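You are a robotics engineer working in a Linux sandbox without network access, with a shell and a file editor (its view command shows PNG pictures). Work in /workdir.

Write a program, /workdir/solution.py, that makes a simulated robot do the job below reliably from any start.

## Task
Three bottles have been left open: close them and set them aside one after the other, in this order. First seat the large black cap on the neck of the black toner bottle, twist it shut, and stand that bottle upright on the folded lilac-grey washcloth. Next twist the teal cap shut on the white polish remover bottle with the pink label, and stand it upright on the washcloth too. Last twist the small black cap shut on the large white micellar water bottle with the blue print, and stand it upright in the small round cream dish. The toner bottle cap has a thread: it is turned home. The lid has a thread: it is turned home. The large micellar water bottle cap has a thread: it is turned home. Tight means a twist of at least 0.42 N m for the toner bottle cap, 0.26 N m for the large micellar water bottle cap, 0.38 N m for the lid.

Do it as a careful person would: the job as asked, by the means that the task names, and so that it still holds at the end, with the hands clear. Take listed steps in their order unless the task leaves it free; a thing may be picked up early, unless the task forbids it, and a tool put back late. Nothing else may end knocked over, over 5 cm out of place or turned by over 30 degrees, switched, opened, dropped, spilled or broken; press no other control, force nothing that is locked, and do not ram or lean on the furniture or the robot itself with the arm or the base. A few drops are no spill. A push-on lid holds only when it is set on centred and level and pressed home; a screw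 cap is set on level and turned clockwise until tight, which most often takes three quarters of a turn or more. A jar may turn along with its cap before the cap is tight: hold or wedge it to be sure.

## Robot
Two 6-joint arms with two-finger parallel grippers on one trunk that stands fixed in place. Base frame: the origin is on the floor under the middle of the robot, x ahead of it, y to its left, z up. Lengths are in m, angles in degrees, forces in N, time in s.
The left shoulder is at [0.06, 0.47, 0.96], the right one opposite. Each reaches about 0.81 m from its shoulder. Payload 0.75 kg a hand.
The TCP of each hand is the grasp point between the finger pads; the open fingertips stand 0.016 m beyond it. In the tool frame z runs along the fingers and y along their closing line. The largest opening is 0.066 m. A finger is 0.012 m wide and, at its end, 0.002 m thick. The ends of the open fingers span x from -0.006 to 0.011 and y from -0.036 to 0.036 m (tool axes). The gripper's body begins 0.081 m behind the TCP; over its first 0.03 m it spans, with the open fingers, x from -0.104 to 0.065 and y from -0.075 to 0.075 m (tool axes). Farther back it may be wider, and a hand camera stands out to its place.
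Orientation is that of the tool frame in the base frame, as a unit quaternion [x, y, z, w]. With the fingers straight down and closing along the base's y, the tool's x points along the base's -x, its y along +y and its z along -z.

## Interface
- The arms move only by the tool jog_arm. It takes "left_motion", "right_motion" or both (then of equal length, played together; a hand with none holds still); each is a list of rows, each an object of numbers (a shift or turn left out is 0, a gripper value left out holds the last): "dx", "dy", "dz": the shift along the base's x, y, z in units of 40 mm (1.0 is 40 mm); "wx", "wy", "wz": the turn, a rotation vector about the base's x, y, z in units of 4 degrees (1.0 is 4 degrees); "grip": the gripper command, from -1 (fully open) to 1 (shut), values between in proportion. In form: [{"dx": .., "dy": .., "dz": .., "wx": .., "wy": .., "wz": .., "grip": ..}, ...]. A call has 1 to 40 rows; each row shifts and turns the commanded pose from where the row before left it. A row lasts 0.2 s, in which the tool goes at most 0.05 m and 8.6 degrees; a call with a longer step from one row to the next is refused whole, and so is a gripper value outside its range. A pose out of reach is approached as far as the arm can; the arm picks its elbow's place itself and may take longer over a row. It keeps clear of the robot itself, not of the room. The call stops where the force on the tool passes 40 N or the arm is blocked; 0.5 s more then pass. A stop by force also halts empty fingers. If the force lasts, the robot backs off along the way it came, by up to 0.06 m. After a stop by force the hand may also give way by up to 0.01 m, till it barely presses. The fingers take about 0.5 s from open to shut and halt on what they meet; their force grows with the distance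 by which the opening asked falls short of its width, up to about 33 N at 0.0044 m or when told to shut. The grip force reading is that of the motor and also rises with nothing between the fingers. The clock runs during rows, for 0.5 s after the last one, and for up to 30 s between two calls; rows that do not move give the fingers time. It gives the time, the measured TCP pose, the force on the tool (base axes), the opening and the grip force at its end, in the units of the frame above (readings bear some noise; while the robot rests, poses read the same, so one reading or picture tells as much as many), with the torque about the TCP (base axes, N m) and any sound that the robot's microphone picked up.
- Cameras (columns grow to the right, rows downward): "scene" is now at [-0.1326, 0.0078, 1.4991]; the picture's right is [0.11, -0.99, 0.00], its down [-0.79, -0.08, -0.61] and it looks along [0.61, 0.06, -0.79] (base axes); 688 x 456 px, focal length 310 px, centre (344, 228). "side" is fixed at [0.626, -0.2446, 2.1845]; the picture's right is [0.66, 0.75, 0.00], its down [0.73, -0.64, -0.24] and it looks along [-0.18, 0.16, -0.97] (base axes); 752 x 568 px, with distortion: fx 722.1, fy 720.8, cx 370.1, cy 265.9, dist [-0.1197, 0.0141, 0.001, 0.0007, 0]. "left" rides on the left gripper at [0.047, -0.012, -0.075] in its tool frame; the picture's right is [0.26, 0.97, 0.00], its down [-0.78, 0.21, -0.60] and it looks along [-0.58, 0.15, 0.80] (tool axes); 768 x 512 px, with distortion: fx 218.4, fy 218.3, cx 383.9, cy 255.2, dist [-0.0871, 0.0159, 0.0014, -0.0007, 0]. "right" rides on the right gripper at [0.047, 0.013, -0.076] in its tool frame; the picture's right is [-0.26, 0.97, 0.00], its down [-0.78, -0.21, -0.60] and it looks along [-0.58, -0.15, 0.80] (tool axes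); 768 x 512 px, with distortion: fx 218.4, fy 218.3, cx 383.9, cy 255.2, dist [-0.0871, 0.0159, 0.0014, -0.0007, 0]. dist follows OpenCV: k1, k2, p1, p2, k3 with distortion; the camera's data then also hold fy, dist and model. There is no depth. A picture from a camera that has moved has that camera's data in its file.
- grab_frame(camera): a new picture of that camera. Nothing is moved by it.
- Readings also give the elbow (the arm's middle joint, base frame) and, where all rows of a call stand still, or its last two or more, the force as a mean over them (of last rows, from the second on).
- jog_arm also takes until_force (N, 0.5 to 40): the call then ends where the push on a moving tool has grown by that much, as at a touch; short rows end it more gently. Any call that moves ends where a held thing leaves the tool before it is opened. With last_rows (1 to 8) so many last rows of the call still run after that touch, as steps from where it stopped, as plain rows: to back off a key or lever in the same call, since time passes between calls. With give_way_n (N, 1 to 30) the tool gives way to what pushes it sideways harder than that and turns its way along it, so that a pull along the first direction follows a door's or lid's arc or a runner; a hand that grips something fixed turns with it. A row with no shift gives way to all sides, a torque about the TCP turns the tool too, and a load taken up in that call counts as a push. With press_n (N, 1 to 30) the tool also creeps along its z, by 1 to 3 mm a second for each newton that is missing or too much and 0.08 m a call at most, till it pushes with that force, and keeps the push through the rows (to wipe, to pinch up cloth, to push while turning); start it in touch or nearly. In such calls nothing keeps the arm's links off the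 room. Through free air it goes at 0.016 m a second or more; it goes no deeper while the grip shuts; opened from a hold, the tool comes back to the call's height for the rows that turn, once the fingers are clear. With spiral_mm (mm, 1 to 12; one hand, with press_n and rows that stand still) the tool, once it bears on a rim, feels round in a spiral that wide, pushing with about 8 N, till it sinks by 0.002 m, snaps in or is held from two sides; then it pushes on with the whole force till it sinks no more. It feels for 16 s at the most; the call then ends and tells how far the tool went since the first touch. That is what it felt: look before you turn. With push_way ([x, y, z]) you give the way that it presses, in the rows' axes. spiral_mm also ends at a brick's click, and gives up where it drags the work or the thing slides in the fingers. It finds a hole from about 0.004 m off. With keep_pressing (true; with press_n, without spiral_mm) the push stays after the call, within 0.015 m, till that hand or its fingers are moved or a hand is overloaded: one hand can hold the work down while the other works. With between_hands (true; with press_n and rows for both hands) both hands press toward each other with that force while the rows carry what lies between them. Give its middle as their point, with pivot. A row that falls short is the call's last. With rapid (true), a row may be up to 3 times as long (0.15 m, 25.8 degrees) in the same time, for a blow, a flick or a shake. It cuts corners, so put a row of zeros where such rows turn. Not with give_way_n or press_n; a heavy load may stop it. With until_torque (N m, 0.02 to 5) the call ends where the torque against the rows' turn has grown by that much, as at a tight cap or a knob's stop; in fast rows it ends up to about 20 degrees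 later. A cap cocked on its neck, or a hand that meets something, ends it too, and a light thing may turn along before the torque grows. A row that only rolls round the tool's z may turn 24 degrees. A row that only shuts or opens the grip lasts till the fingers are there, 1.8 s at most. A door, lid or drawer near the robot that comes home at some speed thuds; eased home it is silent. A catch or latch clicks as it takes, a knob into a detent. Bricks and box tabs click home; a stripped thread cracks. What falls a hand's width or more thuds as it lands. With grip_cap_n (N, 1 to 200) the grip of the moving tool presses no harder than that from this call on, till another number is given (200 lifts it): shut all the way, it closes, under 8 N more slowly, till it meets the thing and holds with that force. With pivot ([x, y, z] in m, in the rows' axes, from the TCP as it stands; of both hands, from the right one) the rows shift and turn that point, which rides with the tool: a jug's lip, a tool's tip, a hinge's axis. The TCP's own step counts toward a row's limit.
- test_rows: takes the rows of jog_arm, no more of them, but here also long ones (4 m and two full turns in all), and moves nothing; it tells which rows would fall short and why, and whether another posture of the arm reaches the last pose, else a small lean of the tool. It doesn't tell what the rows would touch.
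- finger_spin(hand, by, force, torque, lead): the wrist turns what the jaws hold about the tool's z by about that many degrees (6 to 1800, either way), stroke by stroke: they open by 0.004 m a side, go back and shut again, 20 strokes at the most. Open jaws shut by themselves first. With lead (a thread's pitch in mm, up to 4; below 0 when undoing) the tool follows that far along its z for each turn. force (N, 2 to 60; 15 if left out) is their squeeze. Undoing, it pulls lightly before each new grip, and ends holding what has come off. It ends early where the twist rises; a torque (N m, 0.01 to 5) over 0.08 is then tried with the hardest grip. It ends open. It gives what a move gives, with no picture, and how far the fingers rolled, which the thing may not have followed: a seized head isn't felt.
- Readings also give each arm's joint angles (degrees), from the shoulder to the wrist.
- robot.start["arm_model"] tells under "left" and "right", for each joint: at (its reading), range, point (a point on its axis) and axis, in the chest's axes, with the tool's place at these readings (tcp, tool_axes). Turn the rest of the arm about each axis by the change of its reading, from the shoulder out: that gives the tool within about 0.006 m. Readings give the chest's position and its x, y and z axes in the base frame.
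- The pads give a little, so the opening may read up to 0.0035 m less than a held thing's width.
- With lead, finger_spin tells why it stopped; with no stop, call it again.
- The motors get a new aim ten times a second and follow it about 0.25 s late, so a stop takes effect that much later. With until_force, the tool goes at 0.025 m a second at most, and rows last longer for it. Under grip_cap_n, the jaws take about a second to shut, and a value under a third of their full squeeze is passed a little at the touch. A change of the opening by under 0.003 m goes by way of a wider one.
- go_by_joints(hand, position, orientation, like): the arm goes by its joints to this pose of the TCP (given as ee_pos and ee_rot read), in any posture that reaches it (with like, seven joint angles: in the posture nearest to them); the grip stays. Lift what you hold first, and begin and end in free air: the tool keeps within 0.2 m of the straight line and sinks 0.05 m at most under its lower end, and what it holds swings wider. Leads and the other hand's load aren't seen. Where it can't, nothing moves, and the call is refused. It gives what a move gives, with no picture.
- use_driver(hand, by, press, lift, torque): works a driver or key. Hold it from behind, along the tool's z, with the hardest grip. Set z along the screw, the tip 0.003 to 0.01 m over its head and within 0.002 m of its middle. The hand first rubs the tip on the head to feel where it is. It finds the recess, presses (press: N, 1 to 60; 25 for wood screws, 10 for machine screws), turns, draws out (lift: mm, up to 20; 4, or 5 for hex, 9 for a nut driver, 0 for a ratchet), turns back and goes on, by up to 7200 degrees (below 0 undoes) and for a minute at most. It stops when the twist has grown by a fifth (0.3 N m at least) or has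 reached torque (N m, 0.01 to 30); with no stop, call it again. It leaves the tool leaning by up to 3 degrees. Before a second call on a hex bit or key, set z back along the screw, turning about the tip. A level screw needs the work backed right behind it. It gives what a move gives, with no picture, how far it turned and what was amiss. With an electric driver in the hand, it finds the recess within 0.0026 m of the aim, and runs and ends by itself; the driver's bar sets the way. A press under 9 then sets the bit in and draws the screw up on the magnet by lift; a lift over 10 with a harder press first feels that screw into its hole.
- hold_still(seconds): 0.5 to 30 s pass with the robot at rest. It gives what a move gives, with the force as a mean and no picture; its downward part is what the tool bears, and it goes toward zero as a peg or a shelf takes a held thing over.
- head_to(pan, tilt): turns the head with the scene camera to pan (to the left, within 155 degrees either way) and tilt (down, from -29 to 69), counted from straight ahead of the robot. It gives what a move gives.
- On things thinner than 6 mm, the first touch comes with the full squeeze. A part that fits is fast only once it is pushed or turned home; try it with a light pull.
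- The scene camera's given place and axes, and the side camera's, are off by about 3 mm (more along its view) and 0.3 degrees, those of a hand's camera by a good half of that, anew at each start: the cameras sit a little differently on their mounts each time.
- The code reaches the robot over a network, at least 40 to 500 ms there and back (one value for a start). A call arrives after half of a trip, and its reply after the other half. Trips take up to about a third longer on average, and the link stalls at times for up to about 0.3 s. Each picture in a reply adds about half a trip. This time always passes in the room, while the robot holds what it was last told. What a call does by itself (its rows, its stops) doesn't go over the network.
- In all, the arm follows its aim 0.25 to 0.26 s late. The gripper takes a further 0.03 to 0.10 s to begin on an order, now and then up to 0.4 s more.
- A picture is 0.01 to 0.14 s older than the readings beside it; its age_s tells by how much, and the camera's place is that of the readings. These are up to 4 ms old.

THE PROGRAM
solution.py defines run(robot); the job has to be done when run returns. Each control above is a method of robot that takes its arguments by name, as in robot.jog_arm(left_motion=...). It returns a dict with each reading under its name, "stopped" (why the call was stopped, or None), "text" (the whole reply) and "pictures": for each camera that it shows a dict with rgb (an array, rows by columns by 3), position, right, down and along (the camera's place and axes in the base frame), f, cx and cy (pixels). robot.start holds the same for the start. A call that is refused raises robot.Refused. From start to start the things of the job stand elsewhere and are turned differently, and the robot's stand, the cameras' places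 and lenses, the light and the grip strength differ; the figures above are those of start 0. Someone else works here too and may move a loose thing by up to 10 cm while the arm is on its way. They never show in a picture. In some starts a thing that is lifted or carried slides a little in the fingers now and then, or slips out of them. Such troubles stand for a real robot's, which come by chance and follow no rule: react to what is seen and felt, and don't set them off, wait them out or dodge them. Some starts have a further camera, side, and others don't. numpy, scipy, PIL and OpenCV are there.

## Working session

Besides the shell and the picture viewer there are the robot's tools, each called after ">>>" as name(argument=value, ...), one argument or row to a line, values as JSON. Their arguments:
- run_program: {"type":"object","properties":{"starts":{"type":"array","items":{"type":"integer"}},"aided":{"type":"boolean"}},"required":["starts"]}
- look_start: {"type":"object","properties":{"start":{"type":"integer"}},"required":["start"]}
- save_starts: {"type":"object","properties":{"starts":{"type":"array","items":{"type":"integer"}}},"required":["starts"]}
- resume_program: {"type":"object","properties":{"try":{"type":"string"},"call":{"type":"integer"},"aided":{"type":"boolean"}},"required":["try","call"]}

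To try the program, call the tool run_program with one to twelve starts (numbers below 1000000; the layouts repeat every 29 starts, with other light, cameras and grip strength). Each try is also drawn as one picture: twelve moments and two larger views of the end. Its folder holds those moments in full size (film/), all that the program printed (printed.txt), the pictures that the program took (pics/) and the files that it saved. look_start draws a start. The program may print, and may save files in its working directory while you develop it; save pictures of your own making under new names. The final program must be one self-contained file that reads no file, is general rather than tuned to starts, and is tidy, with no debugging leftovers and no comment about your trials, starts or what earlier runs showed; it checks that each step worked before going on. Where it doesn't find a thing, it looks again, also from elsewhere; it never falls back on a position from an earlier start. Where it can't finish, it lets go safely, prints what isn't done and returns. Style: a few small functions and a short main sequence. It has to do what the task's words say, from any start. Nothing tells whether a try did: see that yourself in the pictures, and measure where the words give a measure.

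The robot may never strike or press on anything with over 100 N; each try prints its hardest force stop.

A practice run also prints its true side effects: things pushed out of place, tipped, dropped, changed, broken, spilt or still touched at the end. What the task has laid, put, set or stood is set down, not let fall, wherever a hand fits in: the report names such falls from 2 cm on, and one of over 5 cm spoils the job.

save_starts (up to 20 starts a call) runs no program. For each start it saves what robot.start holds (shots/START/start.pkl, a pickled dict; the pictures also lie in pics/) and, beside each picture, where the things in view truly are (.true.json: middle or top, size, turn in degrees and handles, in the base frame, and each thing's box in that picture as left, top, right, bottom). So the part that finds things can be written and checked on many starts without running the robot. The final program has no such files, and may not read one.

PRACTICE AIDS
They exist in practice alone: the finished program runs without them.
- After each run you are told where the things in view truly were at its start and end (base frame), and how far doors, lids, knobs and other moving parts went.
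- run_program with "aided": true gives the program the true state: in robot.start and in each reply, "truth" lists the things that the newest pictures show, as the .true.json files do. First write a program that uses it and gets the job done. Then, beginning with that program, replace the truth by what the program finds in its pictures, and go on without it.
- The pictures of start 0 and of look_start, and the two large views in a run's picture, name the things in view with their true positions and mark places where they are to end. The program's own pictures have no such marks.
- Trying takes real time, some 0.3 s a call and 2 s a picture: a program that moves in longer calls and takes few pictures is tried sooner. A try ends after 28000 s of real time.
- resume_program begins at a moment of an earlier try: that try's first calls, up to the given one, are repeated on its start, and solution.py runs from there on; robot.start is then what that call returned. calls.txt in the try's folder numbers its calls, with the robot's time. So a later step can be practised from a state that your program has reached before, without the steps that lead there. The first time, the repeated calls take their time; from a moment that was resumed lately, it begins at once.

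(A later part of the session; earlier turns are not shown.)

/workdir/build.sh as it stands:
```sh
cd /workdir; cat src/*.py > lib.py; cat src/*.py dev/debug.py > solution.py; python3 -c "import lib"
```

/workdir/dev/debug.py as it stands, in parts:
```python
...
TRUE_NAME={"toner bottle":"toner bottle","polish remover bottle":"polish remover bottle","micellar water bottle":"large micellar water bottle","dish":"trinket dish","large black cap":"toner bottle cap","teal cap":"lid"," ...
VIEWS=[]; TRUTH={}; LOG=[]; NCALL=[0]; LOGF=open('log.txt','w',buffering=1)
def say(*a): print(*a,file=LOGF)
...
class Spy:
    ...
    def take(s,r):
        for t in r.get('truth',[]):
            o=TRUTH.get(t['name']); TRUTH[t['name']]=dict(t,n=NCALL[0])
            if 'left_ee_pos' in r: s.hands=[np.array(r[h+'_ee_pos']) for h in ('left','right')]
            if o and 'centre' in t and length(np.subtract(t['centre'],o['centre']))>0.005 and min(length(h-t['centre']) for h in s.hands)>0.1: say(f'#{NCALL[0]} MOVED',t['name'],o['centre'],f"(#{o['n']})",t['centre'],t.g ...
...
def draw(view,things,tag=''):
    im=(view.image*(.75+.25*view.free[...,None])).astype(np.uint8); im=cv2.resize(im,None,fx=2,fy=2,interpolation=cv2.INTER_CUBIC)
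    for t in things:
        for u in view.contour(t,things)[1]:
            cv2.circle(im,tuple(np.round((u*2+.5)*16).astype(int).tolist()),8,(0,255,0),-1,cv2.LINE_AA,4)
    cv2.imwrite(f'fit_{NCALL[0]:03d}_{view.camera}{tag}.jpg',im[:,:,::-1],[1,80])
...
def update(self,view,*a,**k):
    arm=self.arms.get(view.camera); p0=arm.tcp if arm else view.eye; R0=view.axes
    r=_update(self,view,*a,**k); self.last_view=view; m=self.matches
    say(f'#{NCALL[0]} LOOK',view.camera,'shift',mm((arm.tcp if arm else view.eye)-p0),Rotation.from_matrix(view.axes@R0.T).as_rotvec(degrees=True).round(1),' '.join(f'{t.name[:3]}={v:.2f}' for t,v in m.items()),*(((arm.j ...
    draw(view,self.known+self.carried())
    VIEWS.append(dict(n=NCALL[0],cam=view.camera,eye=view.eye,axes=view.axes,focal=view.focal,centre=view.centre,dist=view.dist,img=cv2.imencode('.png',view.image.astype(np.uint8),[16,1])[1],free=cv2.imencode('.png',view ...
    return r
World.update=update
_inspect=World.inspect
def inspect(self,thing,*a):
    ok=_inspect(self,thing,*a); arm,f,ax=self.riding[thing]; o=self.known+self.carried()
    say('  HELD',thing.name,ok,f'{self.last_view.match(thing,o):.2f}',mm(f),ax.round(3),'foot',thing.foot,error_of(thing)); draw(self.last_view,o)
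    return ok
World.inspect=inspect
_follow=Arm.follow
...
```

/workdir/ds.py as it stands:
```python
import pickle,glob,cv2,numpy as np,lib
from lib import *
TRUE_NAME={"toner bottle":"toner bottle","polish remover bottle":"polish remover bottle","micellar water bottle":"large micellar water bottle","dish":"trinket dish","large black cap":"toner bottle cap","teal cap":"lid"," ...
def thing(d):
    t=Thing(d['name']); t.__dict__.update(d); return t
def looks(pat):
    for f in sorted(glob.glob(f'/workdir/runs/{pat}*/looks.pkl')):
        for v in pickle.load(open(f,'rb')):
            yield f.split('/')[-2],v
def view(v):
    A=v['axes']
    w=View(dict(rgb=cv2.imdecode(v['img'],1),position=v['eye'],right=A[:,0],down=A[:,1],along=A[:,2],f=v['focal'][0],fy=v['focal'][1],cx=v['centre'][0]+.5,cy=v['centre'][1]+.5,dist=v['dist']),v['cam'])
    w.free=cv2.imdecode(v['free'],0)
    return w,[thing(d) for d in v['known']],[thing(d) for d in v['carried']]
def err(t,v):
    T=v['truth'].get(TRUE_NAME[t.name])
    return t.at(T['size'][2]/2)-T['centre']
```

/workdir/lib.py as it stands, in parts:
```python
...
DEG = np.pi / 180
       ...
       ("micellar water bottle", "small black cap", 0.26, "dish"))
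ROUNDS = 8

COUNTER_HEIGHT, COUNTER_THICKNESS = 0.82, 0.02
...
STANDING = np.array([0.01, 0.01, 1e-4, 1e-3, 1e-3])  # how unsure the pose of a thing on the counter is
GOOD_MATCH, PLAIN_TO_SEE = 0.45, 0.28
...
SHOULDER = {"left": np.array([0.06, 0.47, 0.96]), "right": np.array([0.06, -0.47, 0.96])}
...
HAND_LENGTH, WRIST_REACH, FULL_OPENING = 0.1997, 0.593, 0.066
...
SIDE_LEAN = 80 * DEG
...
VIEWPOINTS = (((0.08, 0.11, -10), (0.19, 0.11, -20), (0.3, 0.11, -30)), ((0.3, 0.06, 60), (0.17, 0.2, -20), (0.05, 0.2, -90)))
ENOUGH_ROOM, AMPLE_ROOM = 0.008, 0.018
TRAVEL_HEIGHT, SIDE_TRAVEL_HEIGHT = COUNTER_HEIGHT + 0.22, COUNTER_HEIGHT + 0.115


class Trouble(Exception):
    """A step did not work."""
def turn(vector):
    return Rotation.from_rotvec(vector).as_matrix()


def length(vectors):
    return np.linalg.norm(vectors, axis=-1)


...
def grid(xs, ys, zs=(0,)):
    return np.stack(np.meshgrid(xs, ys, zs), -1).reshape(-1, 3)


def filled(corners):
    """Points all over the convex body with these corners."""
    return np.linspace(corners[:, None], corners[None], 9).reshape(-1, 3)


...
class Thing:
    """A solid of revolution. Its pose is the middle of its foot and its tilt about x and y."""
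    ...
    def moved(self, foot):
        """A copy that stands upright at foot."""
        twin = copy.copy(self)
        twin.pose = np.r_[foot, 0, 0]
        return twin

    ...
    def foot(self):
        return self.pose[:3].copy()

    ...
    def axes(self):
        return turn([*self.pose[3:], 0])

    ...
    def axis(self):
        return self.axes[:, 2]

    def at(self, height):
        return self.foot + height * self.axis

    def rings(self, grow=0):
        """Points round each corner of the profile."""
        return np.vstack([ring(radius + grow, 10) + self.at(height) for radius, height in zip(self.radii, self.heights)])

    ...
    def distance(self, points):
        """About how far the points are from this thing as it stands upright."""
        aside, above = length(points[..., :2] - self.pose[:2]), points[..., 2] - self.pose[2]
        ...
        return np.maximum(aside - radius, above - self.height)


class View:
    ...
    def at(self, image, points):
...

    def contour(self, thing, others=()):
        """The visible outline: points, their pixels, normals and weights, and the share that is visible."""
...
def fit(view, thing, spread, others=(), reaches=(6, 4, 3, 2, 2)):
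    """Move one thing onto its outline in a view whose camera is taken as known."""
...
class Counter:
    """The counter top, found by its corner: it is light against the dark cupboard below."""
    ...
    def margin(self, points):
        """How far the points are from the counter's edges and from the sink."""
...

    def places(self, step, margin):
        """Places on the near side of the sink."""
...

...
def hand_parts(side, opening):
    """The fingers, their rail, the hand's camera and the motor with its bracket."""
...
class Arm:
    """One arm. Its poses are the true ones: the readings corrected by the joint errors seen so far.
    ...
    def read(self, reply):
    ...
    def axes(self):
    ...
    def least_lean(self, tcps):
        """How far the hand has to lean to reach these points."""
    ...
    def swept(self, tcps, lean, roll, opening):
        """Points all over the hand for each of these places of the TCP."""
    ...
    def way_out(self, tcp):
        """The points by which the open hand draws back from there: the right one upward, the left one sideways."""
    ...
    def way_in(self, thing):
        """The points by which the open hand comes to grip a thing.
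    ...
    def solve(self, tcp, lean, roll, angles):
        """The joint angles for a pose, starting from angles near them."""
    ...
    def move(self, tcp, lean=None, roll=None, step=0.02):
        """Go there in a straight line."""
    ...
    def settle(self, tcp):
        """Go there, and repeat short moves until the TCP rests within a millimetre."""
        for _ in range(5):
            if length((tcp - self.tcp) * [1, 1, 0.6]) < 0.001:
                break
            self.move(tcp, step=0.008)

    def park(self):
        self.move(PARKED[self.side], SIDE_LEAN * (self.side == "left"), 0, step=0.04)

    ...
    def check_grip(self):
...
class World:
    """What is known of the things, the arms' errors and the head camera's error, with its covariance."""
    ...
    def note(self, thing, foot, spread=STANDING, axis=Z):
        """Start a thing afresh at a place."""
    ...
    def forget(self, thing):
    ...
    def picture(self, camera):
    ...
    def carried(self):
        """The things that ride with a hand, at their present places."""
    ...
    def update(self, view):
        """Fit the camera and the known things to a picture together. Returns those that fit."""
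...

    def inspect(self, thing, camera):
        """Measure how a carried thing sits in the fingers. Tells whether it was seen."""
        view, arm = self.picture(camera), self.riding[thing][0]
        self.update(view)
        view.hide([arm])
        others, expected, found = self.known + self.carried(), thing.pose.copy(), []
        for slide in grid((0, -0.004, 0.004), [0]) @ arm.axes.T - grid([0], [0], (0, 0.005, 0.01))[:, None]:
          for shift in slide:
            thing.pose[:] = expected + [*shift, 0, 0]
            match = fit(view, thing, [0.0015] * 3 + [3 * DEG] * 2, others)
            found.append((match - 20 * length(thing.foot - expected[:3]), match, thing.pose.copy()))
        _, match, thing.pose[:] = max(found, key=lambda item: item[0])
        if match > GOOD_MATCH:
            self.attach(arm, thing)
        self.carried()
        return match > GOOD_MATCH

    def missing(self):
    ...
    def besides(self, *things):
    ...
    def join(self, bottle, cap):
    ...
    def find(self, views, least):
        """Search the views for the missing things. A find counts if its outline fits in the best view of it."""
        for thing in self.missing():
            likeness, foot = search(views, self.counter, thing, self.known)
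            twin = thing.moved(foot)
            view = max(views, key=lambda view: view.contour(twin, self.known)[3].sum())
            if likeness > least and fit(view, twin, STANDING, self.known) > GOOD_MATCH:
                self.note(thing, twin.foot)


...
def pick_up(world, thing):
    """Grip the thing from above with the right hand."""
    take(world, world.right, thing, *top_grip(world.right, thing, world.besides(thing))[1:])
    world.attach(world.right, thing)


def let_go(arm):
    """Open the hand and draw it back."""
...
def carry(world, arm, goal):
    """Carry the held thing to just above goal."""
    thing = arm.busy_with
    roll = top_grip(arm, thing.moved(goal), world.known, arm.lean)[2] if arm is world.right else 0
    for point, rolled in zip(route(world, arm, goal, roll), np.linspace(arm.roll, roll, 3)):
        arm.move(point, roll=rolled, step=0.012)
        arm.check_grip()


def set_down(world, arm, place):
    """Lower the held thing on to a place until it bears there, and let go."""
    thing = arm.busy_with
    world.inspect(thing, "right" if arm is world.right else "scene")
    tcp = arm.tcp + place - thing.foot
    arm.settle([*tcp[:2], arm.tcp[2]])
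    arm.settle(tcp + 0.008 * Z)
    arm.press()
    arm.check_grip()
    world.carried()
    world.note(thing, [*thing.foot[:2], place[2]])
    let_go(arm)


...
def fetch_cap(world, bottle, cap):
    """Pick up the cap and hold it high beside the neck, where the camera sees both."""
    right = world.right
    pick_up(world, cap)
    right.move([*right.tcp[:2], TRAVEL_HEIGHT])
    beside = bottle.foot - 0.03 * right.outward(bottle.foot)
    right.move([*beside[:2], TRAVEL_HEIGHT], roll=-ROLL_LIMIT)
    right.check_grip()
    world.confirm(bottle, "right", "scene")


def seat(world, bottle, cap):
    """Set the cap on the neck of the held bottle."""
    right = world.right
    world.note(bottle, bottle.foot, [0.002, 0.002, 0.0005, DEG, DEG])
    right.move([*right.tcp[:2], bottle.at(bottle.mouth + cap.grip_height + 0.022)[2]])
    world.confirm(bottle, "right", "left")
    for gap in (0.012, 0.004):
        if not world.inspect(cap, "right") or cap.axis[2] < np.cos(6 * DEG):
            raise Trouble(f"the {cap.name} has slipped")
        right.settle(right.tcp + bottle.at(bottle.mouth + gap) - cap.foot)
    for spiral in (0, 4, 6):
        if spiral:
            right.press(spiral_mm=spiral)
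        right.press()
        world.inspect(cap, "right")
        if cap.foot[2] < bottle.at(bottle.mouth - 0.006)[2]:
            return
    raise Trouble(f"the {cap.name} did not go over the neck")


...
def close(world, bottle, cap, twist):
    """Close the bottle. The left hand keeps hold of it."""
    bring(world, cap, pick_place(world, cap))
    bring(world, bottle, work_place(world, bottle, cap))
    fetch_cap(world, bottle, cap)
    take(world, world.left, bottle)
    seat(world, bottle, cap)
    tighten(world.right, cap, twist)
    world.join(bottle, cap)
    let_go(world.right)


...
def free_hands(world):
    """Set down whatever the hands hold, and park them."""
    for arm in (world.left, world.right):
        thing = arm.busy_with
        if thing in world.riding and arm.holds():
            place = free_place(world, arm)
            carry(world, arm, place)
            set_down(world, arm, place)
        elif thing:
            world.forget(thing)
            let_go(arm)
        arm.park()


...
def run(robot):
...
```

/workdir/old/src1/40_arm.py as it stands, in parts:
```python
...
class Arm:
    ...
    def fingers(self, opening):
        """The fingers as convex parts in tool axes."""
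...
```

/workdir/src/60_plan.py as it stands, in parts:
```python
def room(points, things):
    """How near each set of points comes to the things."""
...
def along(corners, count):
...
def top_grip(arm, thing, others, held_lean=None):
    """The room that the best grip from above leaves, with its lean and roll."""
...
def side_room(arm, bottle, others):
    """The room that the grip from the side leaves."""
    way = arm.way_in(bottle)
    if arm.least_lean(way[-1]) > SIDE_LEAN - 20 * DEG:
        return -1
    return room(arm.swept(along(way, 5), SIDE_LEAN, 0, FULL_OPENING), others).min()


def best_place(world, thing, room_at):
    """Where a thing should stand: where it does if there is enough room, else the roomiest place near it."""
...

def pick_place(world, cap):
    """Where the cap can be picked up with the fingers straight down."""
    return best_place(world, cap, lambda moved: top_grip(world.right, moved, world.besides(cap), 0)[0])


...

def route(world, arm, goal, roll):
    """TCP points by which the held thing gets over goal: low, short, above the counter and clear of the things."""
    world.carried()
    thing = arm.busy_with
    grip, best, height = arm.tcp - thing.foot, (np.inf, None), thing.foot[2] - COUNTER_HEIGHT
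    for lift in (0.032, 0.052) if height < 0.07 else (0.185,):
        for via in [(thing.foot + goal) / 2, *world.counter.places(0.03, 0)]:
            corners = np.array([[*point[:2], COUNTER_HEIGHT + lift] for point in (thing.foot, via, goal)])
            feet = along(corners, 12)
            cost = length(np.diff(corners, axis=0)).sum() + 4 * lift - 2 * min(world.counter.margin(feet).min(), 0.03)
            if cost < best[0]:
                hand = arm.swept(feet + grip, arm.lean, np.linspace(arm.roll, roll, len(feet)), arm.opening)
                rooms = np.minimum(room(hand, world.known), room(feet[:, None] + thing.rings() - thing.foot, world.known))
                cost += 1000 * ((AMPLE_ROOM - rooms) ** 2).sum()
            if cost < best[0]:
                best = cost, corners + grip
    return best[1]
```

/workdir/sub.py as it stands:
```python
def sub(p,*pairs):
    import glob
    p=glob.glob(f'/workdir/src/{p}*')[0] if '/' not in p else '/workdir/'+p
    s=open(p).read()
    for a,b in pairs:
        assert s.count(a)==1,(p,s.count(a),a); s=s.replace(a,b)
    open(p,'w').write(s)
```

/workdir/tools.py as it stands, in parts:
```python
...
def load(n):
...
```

View /workdir/v.png

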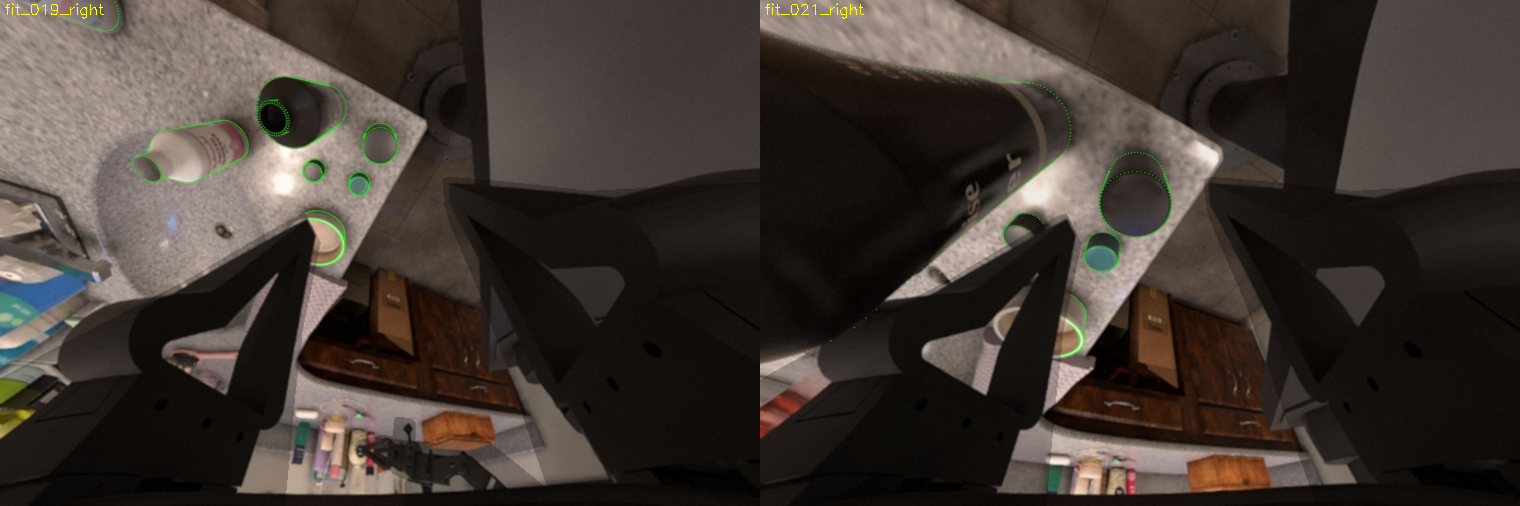

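```bash
cd /workdir && cat > p1.py <<'EOF'
from sub import sub
sub('10',('ROUNDS = 8','ROUNDS = 14'),
 ('ENOUGH_ROOM, AMPLE_ROOM = 0.008, 0.018\n','ENOUGH_ROOM, AMPLE_ROOM = 0.008, 0.018\nEASY_REACH, FULL_REACH = 0.7, 0.765  # of the left hand as it points outward\nLIFTS = (0.04, 0.06, 0.155, 0.2)\n'))
sub('40',('''            self.move(tcp, step=0.008)
''','''            self.move(tcp, step=0.008)
            if length(tcp - self.tcp) > 0.02:
                raise Trouble(f"something is in the way of the {self.side} hand")
'''))
sub('50',('''        for slide in grid((0, -0.004, 0.004), [0]) @ arm.axes.T - grid([0], [0], (0, 0.005, 0.01))[:, None]:
          for shift in slide:
            thing.pose[:] = expected + [*shift, 0, 0]
            match = fit(view, thing, [0.0015] * 3 + [3 * DEG] * 2, others)
            found.append((match - 20 * length(thing.foot - expected[:3]), match, thing.pose.copy()))
''','''        for aside, down, _ in grid((0, -0.004, 0.004), np.arange(0, min(0.035, thing.height / 2), 0.005)):
            thing.pose[:] = expected + [*(aside * np.cross(arm.axes[:, 1], Z) - down * Z), 0, 0]
            match = fit(view, thing, [0.0015] * 3 + [3 * DEG] * 2, others)
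            found.append((match - 0.5 * length(thing.foot - expected[:3]) / thing.height, match, thing.pose.copy()))
'''),
('''A find counts if its outline fits in the best view of it."""''','''A find counts if its outline fits in the views."""'''),
('''            view = max(views, key=lambda view: view.contour(twin, self.known)[3].sum())
            if likeness > least and fit(view, twin, STANDING, self.known) > GOOD_MATCH:
                self.note(thing, twin.foot)
''','''            sizes = np.sqrt([view.contour(twin, self.known)[3].sum() for view in views]) + 1e-9
            matches = [fit(views[i], twin, STANDING, self.known) for i in np.argsort(sizes)]
            if likeness > least and np.average(matches, weights=np.sort(sizes)) > GOOD_MATCH:
                self.note(thing, twin.foot)
'''))
s=open('src/60_plan.py').read()
s=s[:s.index('def route(')]+'''def route(world, arm, goal, roll):
    """The corners of a way for the held thing to over goal: low, short, above the counter and clear of the things."""
    world.carried()
    thing, best = arm.busy_with, (np.inf, None)
    for lift in (lift for lift in LIFTS if COUNTER_HEIGHT + lift > thing.foot[2] - 0.03):
        for via in [(thing.foot + goal) / 2, *world.counter.places(0.03, 0)]:
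            corners = np.array([[*point[:2], COUNTER_HEIGHT + lift] for point in (thing.foot, via, goal)])
            shifts = along(corners, 12) - thing.foot
            cost = length(np.diff(corners, axis=0)).sum() + 4 * lift - 2 * min(world.counter.margin(thing.foot + shifts).min(), 0.03)
            if cost < best[0]:
                hand = arm.swept(arm.tcp + shifts, arm.lean, np.linspace(arm.roll, roll, len(shifts)), arm.opening)
                rooms = np.minimum(room(hand, world.known), room(thing.rings() + shifts[:, None], world.known))
                cost += 1000 * ((AMPLE_ROOM - rooms) ** 2).sum()
                if cost < best[0] and rooms.min() > 0:
                    best = cost, corners
    if best[1] is None:
        raise Trouble(f"there is no free way for the {thing.name}")
    return best[1]
'''
open('src/60_plan.py','w').write(s)
sub('60',('''    """The room that the grip from the side leaves."""
    way = arm.way_in(bottle)
    if arm.least_lean(way[-1]) > SIDE_LEAN - 20 * DEG:
        return -1
    return room(arm.swept(along(way, 5), SIDE_LEAN, 0, FULL_OPENING), others).min()
''','''    """The room that the grip from the side leaves. It shrinks to none as the arm gets stretched."""
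    way = arm.way_in(bottle)
    slack = (FULL_REACH - length(way[-1] - SHOULDER[arm.side])) / (FULL_REACH - EASY_REACH)
    return min(slack * AMPLE_ROOM, room(arm.swept(along(way, 5), SIDE_LEAN, 0, FULL_OPENING), others).min())
'''),
('''def pick_place(world, cap):
    """Where the cap can be picked up with the fingers straight down."""
    return best_place(world, cap, lambda moved: top_grip(world.right, moved, world.besides(cap), 0)[0])
''','''def pick_place(world, cap, bottle):
    """Where the cap can be picked up with the fingers straight down, once its bottle has made way."""
    if top_grip(world.right, cap, world.besides(cap, bottle), 0)[0] > 0:
        return cap.foot
    return best_place(world, cap, lambda moved: top_grip(world.right, moved, world.besides(cap), 0)[0])
'''))
sub('70',('''    take(world, world.right, thing, *top_grip(world.right, thing, world.besides(thing))[1:])
''','''    left, lean, roll = top_grip(world.right, thing, world.besides(thing))
    if left < 0:
        raise Trouble(f"there is no room to grip the {thing.name}")
    take(world, world.right, thing, lean, roll)
'''),
('''    """Carry the held thing to just above goal."""
    thing = arm.busy_with
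    roll = top_grip(arm, thing.moved(goal), world.known, arm.lean)[2] if arm is world.right else 0
    for point, rolled in zip(route(world, arm, goal, roll), np.linspace(arm.roll, roll, 3)):
        arm.move(point, roll=rolled, step=0.012)
        arm.check_grip()
''','''    """Carry the held thing to just above goal, and watch on the way how it sits in the fingers."""
    thing = arm.busy_with
    roll = top_grip(arm, thing.moved(goal), world.known, arm.lean)[2] if arm is world.right else 0
    corners = np.c_[route(world, arm, goal, roll), np.linspace(arm.roll, roll, 3)]
    for start, end in zip(corners[[0, 0, 0, 1]], corners[[0, 0, 1, 2]]):
        for *foot, rolled in np.linspace(start, end, int(length((end - start)[:3]) / 0.12) + 2)[1:]:
            if length(foot - thing.foot) > 0.005:
                arm.move(arm.tcp + foot - thing.foot, roll=rolled, step=0.012)
                arm.check_grip()
                world.inspect(thing)
'''),
('''    world.inspect(thing, "right" if arm is world.right else "scene")
''',''),
('''    """Pick up the cap and hold it high beside the neck, where the camera sees both."""''','''    """Pick up the cap and hold it high beside the neck, where the camera sees both."""'''),
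('''    for gap in (0.012, 0.004):
        if not world.inspect(cap, "right") or cap.axis[2] < np.cos(6 * DEG):
            raise Trouble(f"the {cap.name} has slipped")
        right.settle(right.tcp + bottle.at(bottle.mouth + gap) - cap.foot)
''','''    world.inspect(cap)
    right.settle(right.tcp + bottle.at(bottle.mouth + 0.016) - cap.foot)
    if not world.inspect(cap) or cap.axis[2] < np.cos(6 * DEG):
        raise Trouble(f"the {cap.name} has slipped")
    right.settle(right.tcp + bottle.at(bottle.mouth + 0.004) - cap.foot)
'''),
('world.inspect(cap, "right")\n        if cap.foot','world.inspect(cap)\n        if cap.foot'),
('''    for arm in (world.left, world.right):
        thing = arm.busy_with
''','''    if world.left.busy_with and world.right.busy_with in world.riding:
        world.right.move(world.right.way_out(world.right.tcp)[0], step=0.008)
    for arm in (world.left, world.right):
        thing = arm.busy_with
'''),
('''            world.forget(thing)
            let_go(arm)
''','''            if thing in world.riding:
                world.forget(thing)
            let_go(arm)
'''))
sub('50',('''    def inspect(self, thing, camera):
        """Measure how a carried thing sits in the fingers. Tells whether it was seen."""
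        view, arm = self.picture(camera), self.riding[thing][0]
''','''    def inspect(self, thing):
        """Measure how a carried thing sits in the fingers. Tells whether it was seen."""
        arm = self.riding[thing][0]
        view = self.picture("right" if arm is self.right else "scene")
'''))
sub('dev/debug.py',('''    return ok
World.inspect''','''    if arm is self.left and EXTRA:
        v=self.picture('left'); record(self,v); draw(v,o)
    return ok
World.inspect'''),('''    VIEWS.append(dict(n''','''    record(self,view)
    return r
def record(self,view):
    VIEWS.append(dict(n'''),('''for k,a in self.arms.items()}))
    return r
''','''for k,a in self.arms.items()}))
'''),('VIEWS=[];','EXTRA=True; VIEWS=[];'))
EOF
python3 p1.py && sh build.sh
```

```text
(no output)
```

>>> run_program(
  starts=[2,3,4,6],
  aided=true,
)

```text
start 2: the program ran to its end; ended at 30 s after 17 calls; force stops 0; side effects: none; picture: runs/020_start2/film.png
truly, at the start (base frame, m): toner bottle middle [0.332, -0.162, 0.898], turned -173.0 degrees; washcloth middle [0.554, 0.141, 0.825], its own corners [[0.618, 0.286, 0.823], [0.403, 0.107, 0.823], [0.405, 0.1, 0.829], [0.62, 0.28, 0.829]], 53% lying open; polish remover bottle middle [0.432, -0.186, 0.886], turned -140.0 degrees; large micellar water bottle middle [0.483, -0.322, 0.887], turned -123.0 degrees; trinket dish middle [0.385, -0.015, 0.837], turned 132.0 degrees; large micellar water bottle cap middle [0.361, -0.106, 0.829], turned -135.0 degrees; toner bottle cap middle [0.269, -0.113, 0.84], turned -135.0 degrees; lid middle [0.311, -0.071, 0.829], turned -135.0 degrees; latch bolt middle [0.574, -0.585, 0.977], slid to -0.0 (shut 0.0, open 0.013); door knob middle [0.534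, -0.626, 0.977], turned to -0.0 degrees (shut 0.0, open 50.0)
truly, at the end (base frame, m): toner bottle middle [0.332, -0.162, 0.898], turned -173.0 degrees; washcloth middle [0.554, 0.141, 0.825], its own corners [[0.618, 0.286, 0.823], [0.403, 0.107, 0.823], [0.405, 0.1, 0.829], [0.62, 0.28, 0.829]], 53% lying open; polish remover bottle middle [0.432, -0.186, 0.886], turned -140.0 degrees; large micellar water bottle middle [0.483, -0.322, 0.887], turned -123.0 degrees; trinket dish middle [0.385, -0.015, 0.837], turned 132.0 degrees; large micellar water bottle cap middle [0.361, -0.106, 0.829], turned -135.0 degrees; lid middle [0.311, -0.071, 0.829], turned -135.0 degrees; toner bottle cap middle [0.269, -0.113, 0.84], turned -135.0 degrees; cold tap middle [0.812, -0.202, 0.866], turned to 0.0 degrees (shut 0.0, open 120.0); door knob middle [0.534, -0.626, 0.977], turned to -0.0 degrees (shut 0.0, open 50.0); fitness watch middle [0.657, 0.835, 0.829], turned -75.0 degrees; hot tap middle [0.884, -0.13, 0.866], turned to 0.0 degrees (shut 0.0, open 120.0)
truly, parts that move: latch bolt slides from 0 (shut) to 13 (open) mm: -0 at the start, -0 to -0 on the way, -0 at the end; door knob turns from 0 (shut) to 50 (open) degrees: -0 at the start, -0 to -0 on the way, -0 at the end; cold tap turns from 0 (shut) to 120 (open) degrees: 0 at the start, 0 to 0 on the way, 0 at the end; hot tap turns from 0 (shut) to 120 (open) degrees: 0 at the start, 0 to 0 on the way, 0 at the end
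CRASH ile "solution.py", line 1198, in g
    try: r=f(*a,**k)
           ~^^^^^^^^
TypeError: pick_place() missing 1 required positional argument: 'bottle'

start 3: the program ran to its end; ended at 34 s after 17 calls; force stops 0; side effects: none; picture: runs/020_start3/film.png
truly, at the start (base frame, m): toner bottle middle [0.351, -0.132, 0.898], turned -162.0 degrees; washcloth middle [0.589, 0.177, 0.825], its own corners [[0.654, 0.322, 0.823], [0.438, 0.142, 0.823], [0.441, 0.136, 0.829], [0.656, 0.316, 0.829]], 53% lying open; polish remover bottle middle [0.485, -0.14, 0.886], turned -108.0 degrees; large micellar water bottle middle [0.527, -0.291, 0.887], turned -171.0 degrees; trinket dish middle [0.435, 0.022, 0.837], turned -84.0 degrees; lid middle [0.346, -0.035, 0.829], turned -135.0 degrees; toner bottle cap middle [0.304, -0.078, 0.84], turned -135.0 degrees; large micellar water bottle cap middle [0.396, -0.071, 0.829], turned -135.0 degrees; door knob middle [0.57, -0.591, 0.977], turned to -0.0 degrees (shut 0.0, open 50.0)
truly, at the end (base frame, m): toner bottle middle [0.351, -0.132, 0.898], turned -162.0 degrees; washcloth middle [0.589, 0.177, 0.825], its own corners [[0.654, 0.322, 0.823], [0.438, 0.142, 0.823], [0.441, 0.136, 0.829], [0.656, 0.316, 0.829]], 53% lying open; polish remover bottle middle [0.485, -0.14, 0.886], turned -108.0 degrees; large micellar water bottle middle [0.527, -0.291, 0.887], turned -171.0 degrees; trinket dish middle [0.435, 0.022, 0.837], turned -84.0 degrees; large micellar water bottle cap middle [0.396, -0.071, 0.829], turned -135.0 degrees; lid middle [0.346, -0.035, 0.829], turned -135.0 degrees; toner bottle cap middle [0.304, -0.078, 0.84], turned -135.0 degrees; cold tap middle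 [0.847, -0.167, 0.866], turned to 0.0 degrees (shut 0.0, open 120.0); door knob middle [0.57, -0.591, 0.977], turned to -0.0 degrees (shut 0.0, open 50.0); hot tap middle [0.919, -0.095, 0.866], turned to 0.0 degrees (shut 0.0, open 120.0)
truly, parts that move: door knob turns from 0 (shut) to 50 (open) degrees: -0 at the start, -0 to -0 on the way, -0 at the end; cold tap turns from 0 (shut) to 120 (open) degrees: 0 at the start, 0 to 0 on the way, 0 at the end; hot tap turns from 0 (shut) to 120 (open) degrees: 0 at the start, 0 to 0 on the way, 0 at the end
CRASH ile "solution.py", line 1198, in g
    try: r=f(*a,**k)
           ~^^^^^^^^
TypeError: pick_place() missing 1 required positional argument: 'bottle'

start 4: the program ran to its end; ended at 35 s after 17 calls; force stops 0; side effects: none; picture: runs/020_start4/film.png
truly, at the start (base frame, m): toner bottle middle [0.317, -0.163, 0.898], turned 54.0 degrees; washcloth middle [0.554, 0.141, 0.825], its own corners [[0.618, 0.286, 0.823], [0.403, 0.107, 0.823], [0.405, 0.1, 0.829], [0.62, 0.28, 0.829]], 53% lying open; polish remover bottle middle [0.461, -0.198, 0.886], turned 0.0 degrees; large micellar water bottle middle [0.501, -0.285, 0.887], turned -134.0 degrees; trinket dish middle [0.388, -0.001, 0.837], turned 81.0 degrees; lid middle [0.311, -0.071, 0.829], turned -135.0 degrees; toner bottle cap middle [0.269, -0.113, 0.84], turned -135.0 degrees; large micellar water bottle cap middle [0.361, -0.106, 0.829], turned -135.0 degrees; door knob middle [0.534, -0.626, 0.977], turned to -0.0 degrees (shut 0.0, open 50.0)
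truly, at the end (base frame, m): toner bottle middle [0.317, -0.163, 0.898], turned 54.0 degrees; washcloth middle [0.554, 0.141, 0.825], its own corners [[0.618, 0.286, 0.823], [0.403, 0.107, 0.823], [0.405, 0.1, 0.829], [0.62, 0.28, 0.829]], 53% lying open; polish remover bottle middle [0.461, -0.198, 0.886], turned 0.0 degrees; large micellar water bottle middle [0.501, -0.285, 0.887], turned -134.0 degrees; trinket dish middle [0.388, -0.001, 0.837], turned 81.0 degrees; large micellar water bottle cap middle [0.361, -0.106, 0.829], turned -135.0 degrees; lid middle [0.311, -0.071, 0.829], turned -135.0 degrees; toner bottle cap middle [0.269, -0.113, 0.84], turned -135.0 degrees; cold tap middle [0.812, -0.202, 0.866], turned to 0.0 degrees (shut 0.0, open 120.0); door knob middle [0.534, -0.626, 0.977], turned to -0.0 degrees (shut 0.0, open 50.0); hot tap middle [0.884, -0.13, 0.866], turned to 0.0 degrees (shut 0.0, open 120.0); fitness watch middle [0.657, 0.835, 0.829], turned -75.0 degrees
truly, parts that move: door knob turns from 0 (shut) to 50 (open) degrees: -0 at the start, -0 to -0 on the way, -0 at the end; cold tap turns from 0 (shut) to 120 (open) degrees: 0 at the start, 0 to 0 on the way, 0 at the end; hot tap turns from 0 (shut) to 120 (open) degrees: 0 at the start, 0 to 0 on the way, 0 at the end
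CRASH ile "solution.py", line 1198, in g
    try: r=f(*a,**k)
           ~^^^^^^^^
TypeError: pick_place() missing 1 required positional argument: 'bottle'

start 6: the program ran to its end; ended at 33 s after 17 calls; force stops 0; side effects: none; picture: runs/020_start6/film.png
truly, at the start (base frame, m): toner bottle middle [0.372, -0.168, 0.898], turned 67.0 degrees; washcloth middle [0.589, 0.177, 0.825], its own corners [[0.654, 0.322, 0.823], [0.438, 0.142, 0.823], [0.441, 0.136, 0.829], [0.656, 0.316, 0.829]], 53% lying open; polish remover bottle middle [0.506, -0.206, 0.886], turned -23.0 degrees; large micellar water bottle middle [0.542, -0.317, 0.887], turned -107.0 degrees; trinket dish middle [0.458, -0.018, 0.837], turned 37.0 degrees; toner bottle cap middle [0.304, -0.078, 0.84], turned -135.0 degrees; lid middle [0.346, -0.035, 0.829], turned -135.0 degrees; large micellar water bottle cap middle [0.396, -0.071, 0.829], turned -135.0 degrees
truly, at the end (base frame, m): toner bottle middle [0.372, -0.168, 0.898], turned 67.0 degrees; washcloth middle [0.589, 0.177, 0.825], its own corners [[0.654, 0.322, 0.823], [0.438, 0.142, 0.823], [0.441, 0.136, 0.829], [0.656, 0.316, 0.829]], 53% lying open; polish remover bottle middle [0.506, -0.206, 0.886], turned -23.0 degrees; large micellar water bottle middle [0.542, -0.317, 0.887], turned -107.0 degrees; trinket dish middle [0.458, -0.018, 0.837], turned 37.0 degrees; large micellar water bottle cap middle [0.396, -0.071, 0.829], turned -135.0 degrees; toner bottle cap middle [0.304, -0.078, 0.84], turned -135.0 degrees; lid middle [0.346, -0.035, 0.829], turned -135.0 degrees; cold tap middle [0.847, -0.167, 0.866], turned to 0.0 degrees (shut 0.0, open 120.0); door knob middle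 [0.57, -0.591, 0.977], turned to -0.0 degrees (shut 0.0, open 50.0); hot tap middle [0.919, -0.095, 0.866], turned to 0.0 degrees (shut 0.0, open 120.0)
truly, parts that move: door knob turns from 0 (shut) to 50 (open) degrees: -0 at the start, -0 to -0 on the way, -0 at the end; cold tap turns from 0 (shut) to 120 (open) degrees: 0 at the start, 0 to 0 on the way, 0 at the end; hot tap turns from 0 (shut) to 120 (open) degrees: 0 at the start, 0 to 0 on the way, 0 at the end
CRASH ile "solution.py", line 1198, in g
    try: r=f(*a,**k)
           ~^^^^^^^^
TypeError: pick_place() missing 1 required positional argument: 'bottle'
```

```bash
cd /workdir && sed -i 's/pick_place(world, cap))/pick_place(world, cap, bottle))/' src/70_steps.py && sh build.sh && ls shots/1 shots/1/pics && cat > mock.py <<'EOF'
# kinematic mock: python3 mock.py first last [perturb seed]
import sys,json,glob,pickle,time,numpy as np,lib
from lib import *
from ds import TRUE_NAME
np.set_printoptions(precision=3,suppress=True)
class R:
    class Refused(Exception): pass
    def head_to(s,**k): pass
EV=[]; TRUE={}; ST={}
def truth(s):
    T={}
    for f in glob.glob(f'shots/{s}/pics/*.true.json'):
        d=json.load(open(f)); d=d if isinstance(d,list) else d.get('things',d)
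        for t in d: T[t['name']]=t
    return T
def follow(a,path):
    w=ST['w']; prev=a.angles
    for q in path:
        for qq in np.linspace(prev,q,3)[1:]:
            a.angles=qq.copy(); w.carried()
            pts=np.vstack([filled(p)[::3] for p in hand_parts(a.side,a.opening)])@a.axes.T+a.tcp
            mates=[x.busy_with for x in w.arms.values()]
            for t in w.known:
                d=t.distance(pts).min() if t is not a.busy_with and not (t.closed and t in mates) else 1
                if a.busy_with in w.riding and t not in mates: d=min(d,t.distance(a.busy_with.rings()).min())
                if d<ST['min'][0]: ST['min']=(round(float(d),3),a.side,t.name[:3],sys._getframe(2).f_code.co_name)
        prev=q
    a.command=a.angles; ST['calls']+=1
def grip(a,*o): a.opening=o[-1] if o[-1]>0 else 2*a.busy_with.radius-.002; ST['calls']+=1
def press(a,**k): a.move(a.tcp-Z*(0.015 if sys._getframe(1).f_code.co_name=='seat' else 0.008))
def side(a,tcp): a.lean=SIDE_LEAN; a.angles=a.solve(tcp,a.lean,0,np.array([0, 0.3, 2, 0, -0.4, 0]))
def spin(a,angle,**k): a.angles[5]+=min(angle,250*DEG); a.twist=.7
Arm.follow=follow; Arm.grip=grip; Arm.press=press; Arm.turn_sideways=side; Arm.spin=spin
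World.picture=lambda w,c:None
World.update=lambda w,v:set(w.known)
World.inspect=lambda w,t,*a:bool(w.carried())
def find(w,v,l):
    ST['w']=w
    for t in w.missing(): w.note(t,TRUE[t.name])
World.find=find
_wi=World.__init__
def wi(w,r): _wi(w,r); ST['w']=w
World.__init__=wi
def ci(c,v): c.corner=ST['corner']; c.axes=turn(-45*DEG*Z)
Counter.__init__=ci
lib.find_cloth=lambda v,c:(ST['cloth'],np.array([.76,.65,0]))
_bring=lib.bring
def bring(w,t,p):
    if length(p-t.foot)>0: EV.append(f'{t.name[:3]}>{length(p-t.foot)*1e3:.0f}(L{top_grip(w.right,t,w.besides(t))[1]/DEG:.0f})')
    _bring(w,t,p)
lib.bring=bring
_route=lib.route
def route(w,a,*k):
    r=_route(w,a,*k); m=w.counter.margin(along(r,10)).min(); EV.append(f'{a.side[0]}^{(r[0,2]-.82)*1e3:.0f}'+(f'!{m*1e3:.0f}' if m<.015 else '')); return r
lib.route=route
lib.print=lambda *a:EV.append('['+' '.join(map(str,a))+']') if not EV or EV[-1]!='['+' '.join(map(str,a))+']' else 0
for s in range(int(sys.argv[1]),int(sys.argv[2])+1):
    T=truth(s); r=R(); r.start=pickle.load(open(f'shots/{s}/start.pkl','rb')); EV.clear()
    try: TRUE.update({k:np.array([*T[v]['centre'][:2],.82]) for k,v in TRUE_NAME.items()})
    except KeyError as e: print(s,'no truth',e); continue
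    ST.update(corner=TRUE['large black cap']+[-.06,-.002,0],cloth=np.array([*T['washcloth']['centre'][:2],.829]),min=(1,),calls=0)
    if len(sys.argv)>3:
        rng=np.random.default_rng(s+100*int(sys.argv[3])); c=Counter(None)
        while 1:
            k=rng.choice(list(TRUE)); a=rng.uniform(0,6.28); d=rng.uniform(.04,.1)*np.array([np.cos(a),np.sin(a),0]); p=TRUE[k]+d
            if c.margin(p)>Thing(k).radius and all(length(p-q)>Thing(k).radius+Thing(j).radius+.015 for j,q in TRUE.items() if j!=k) and length(p-ST['cloth'])>.14+Thing(k).radius: break
        TRUE[k]=p; EV.append(f'<{k[:3]}{d[:2]}>')
    t0=time.time(); lib.run(r); print(s,f'{time.time()-t0:.0f}s',ST['min'],*EV,flush=True)
EOF
(python3 mock.py 0 14 > m1.txt 2>&1 & python3 mock.py 15 28 > m2.txt 2>&1; wait); cat m1.txt m2.txt | cut -c1-260
```

```text
shots/1:
pics
start.pkl

shots/1/pics:
000_left.json
000_left.png
000_left.true.json
000_right.json
000_right.png
000_right.true.json
000_scene.json
000_scene.png
000_scene.true.json
000_side.json
000_side.png
000_side.true.json
0 14s (-0.015, 'left', 'dis', 'settle') l^60 pol>130(L0) r^40 l^60 mic>217(L0) r^40 l^60
1 13s (-0.015, 'left', 'dis', 'settle') ton>54(L0) r^40 l^40 pol>184(L12) r^40 l^40 mic>288(L0) r^40 l^60
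2 14s (-0.015, 'left', 'dis', 'settle') l^40!11 pol>75(L0) r^40 l^40 mic>190(L0) r^40 l^60
3 11s (-0.015, 'left', 'dis', 'settle') ton>18(L0) r^40 l^40!0 pol>93(L0) r^40 l^40!11 mic>189(L0) r^40 l^60
4 15s (-0.015, 'left', 'dis', 'settle') ton>20(L0) r^40 l^40 pol>87(L0) r^40 l^40 mic>149(L0) r^40 l^60
5 12s (-0.015, 'left', 'dis', 'settle') l^60 pol>87(L12) r^40 l^40!8 mic>132(L0) r^40 l^60
6 14s (-0.015, 'left', 'dis', 'settle') l^60 pol>130(L0) r^40 l^60 mic>218(L0) r^40 l^60
7 15s (-0.015, 'left', 'dis', 'settle') l^60 pol>135(L0) r^40 l^60 mic>182(L0) r^40 l^60
8 13s (-0.015, 'left', 'dis', 'settle') l^40 pol>115(L0) r^40 l^60 mic>147(L0) r^40 l^60
9 13s (-0.015, 'left', 'dis', 'settle') l^60 pol>117(L0) r^40 l^60 mic>186(L0) r^40 l^60
10 14s (-0.015, 'left', 'dis', 'settle') l^40!-0 pol>123(L0) r^40 l^40!11 mic>213(L0) r^40 l^60
11 16s (-0.015, 'left', 'dis', 'settle') ton>132(L0) r^40 l^40 pol>189(L0) r^40 l^40 mic>234(L0) r^40 l^60
12 15s (-0.015, 'left', 'dis', 'settle') ton>21(L0) r^40 l^60 pol>92(L12) r^40 l^40 mic>246(L0) r^40 l^60
13 10s (-0.015, 'left', 'dis', 'settle') l^60 pol>82(L12) r^40 l^60 mic>182(L12) r^40 l^60
14 19s (-0.015, 'left', 'dis', 'settle') ton>125(L0) r^40 l^60 pol>97(L0) r^40 l^60 mic>238(L0) r^40 l^60
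15 11s (-0.015, 'left', 'dis', 'settle') l^60 pol>75(L0) r^40 l^60 mic>152(L0) r^40 l^60
16 11s (-0.015, 'left', 'dis', 'settle') l^60 pol>87(L12) r^40 l^60 mic>136(L12) r^40 l^60
17 9s (-0.015, 'left', 'dis', 'settle') l^60 pol>97(L0) r^40 l^60 mic>91(L0) r^40 l^60
18 10s (-0.015, 'left', 'dis', 'settle') l^60 pol>87(L0) r^40 l^40 mic>157(L0) r^40 l^60
19 6s (-0.015, 'left', 'dis', 'settle') l^60 pol>75(L12) r^40 l^60 mic>163(L12) r^40 l^60
20 8s (-0.015, 'left', 'dis', 'settle') l^60 pol>79(L0) r^40 l^60 mic>86(L0) r^40 l^60
21 11s (-0.015, 'left', 'dis', 'settle') l^40!11 pol>118(L0) r^40 l^40 mic>198(L0) r^40 l^60
22 15s (-0.015, 'left', 'dis', 'settle') l^60 pol>35(L0) r^40 l^40 mic>113(L0) r^40 l^60
23 12s (-0.015, 'left', 'dis', 'settle') l^60 pol>63(L0) r^40 l^60 mic>170(L0) r^40 l^60
24 16s (-0.015, 'left', 'dis', 'settle') ton>38(L0) r^40 l^40!-0 pol>150(L0) r^40 l^60 mic>302(L0) r^40 l^60
25 8s (-0.015, 'left', 'dis', 'settle') l^60 pol>73(L12) r^40 l^40!8 mic>157(L0) r^40 l^60
26 15s (-0.015, 'left', 'dis', 'settle') ton>25(L0) r^40 l^40 pol>113(L0) r^40 l^40 mic>155(L0) r^40 l^60
27 9s (-0.015, 'left', 'dis', 'settle') ton>28(L0) r^40 l^60 pol>37(L12) r^40 l^40!10 mic>118(L0) r^40 l^60
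28 9s (-0.015, 'left', 'dis', 'settle') l^60 pol>55(L0) r^40 l^60 mic>176(L0) r^40 l^60
```

```bash
cd /workdir && sed -i "s/if a.busy_with in w.riding and t not in mates:/if a.busy_with in w.riding and t not in mates and not(t.name=='dish' and length((t.foot-a.busy_with.foot)[:2])<.01):/" mock.py && sh build.sh
```

```text
(no output)
```

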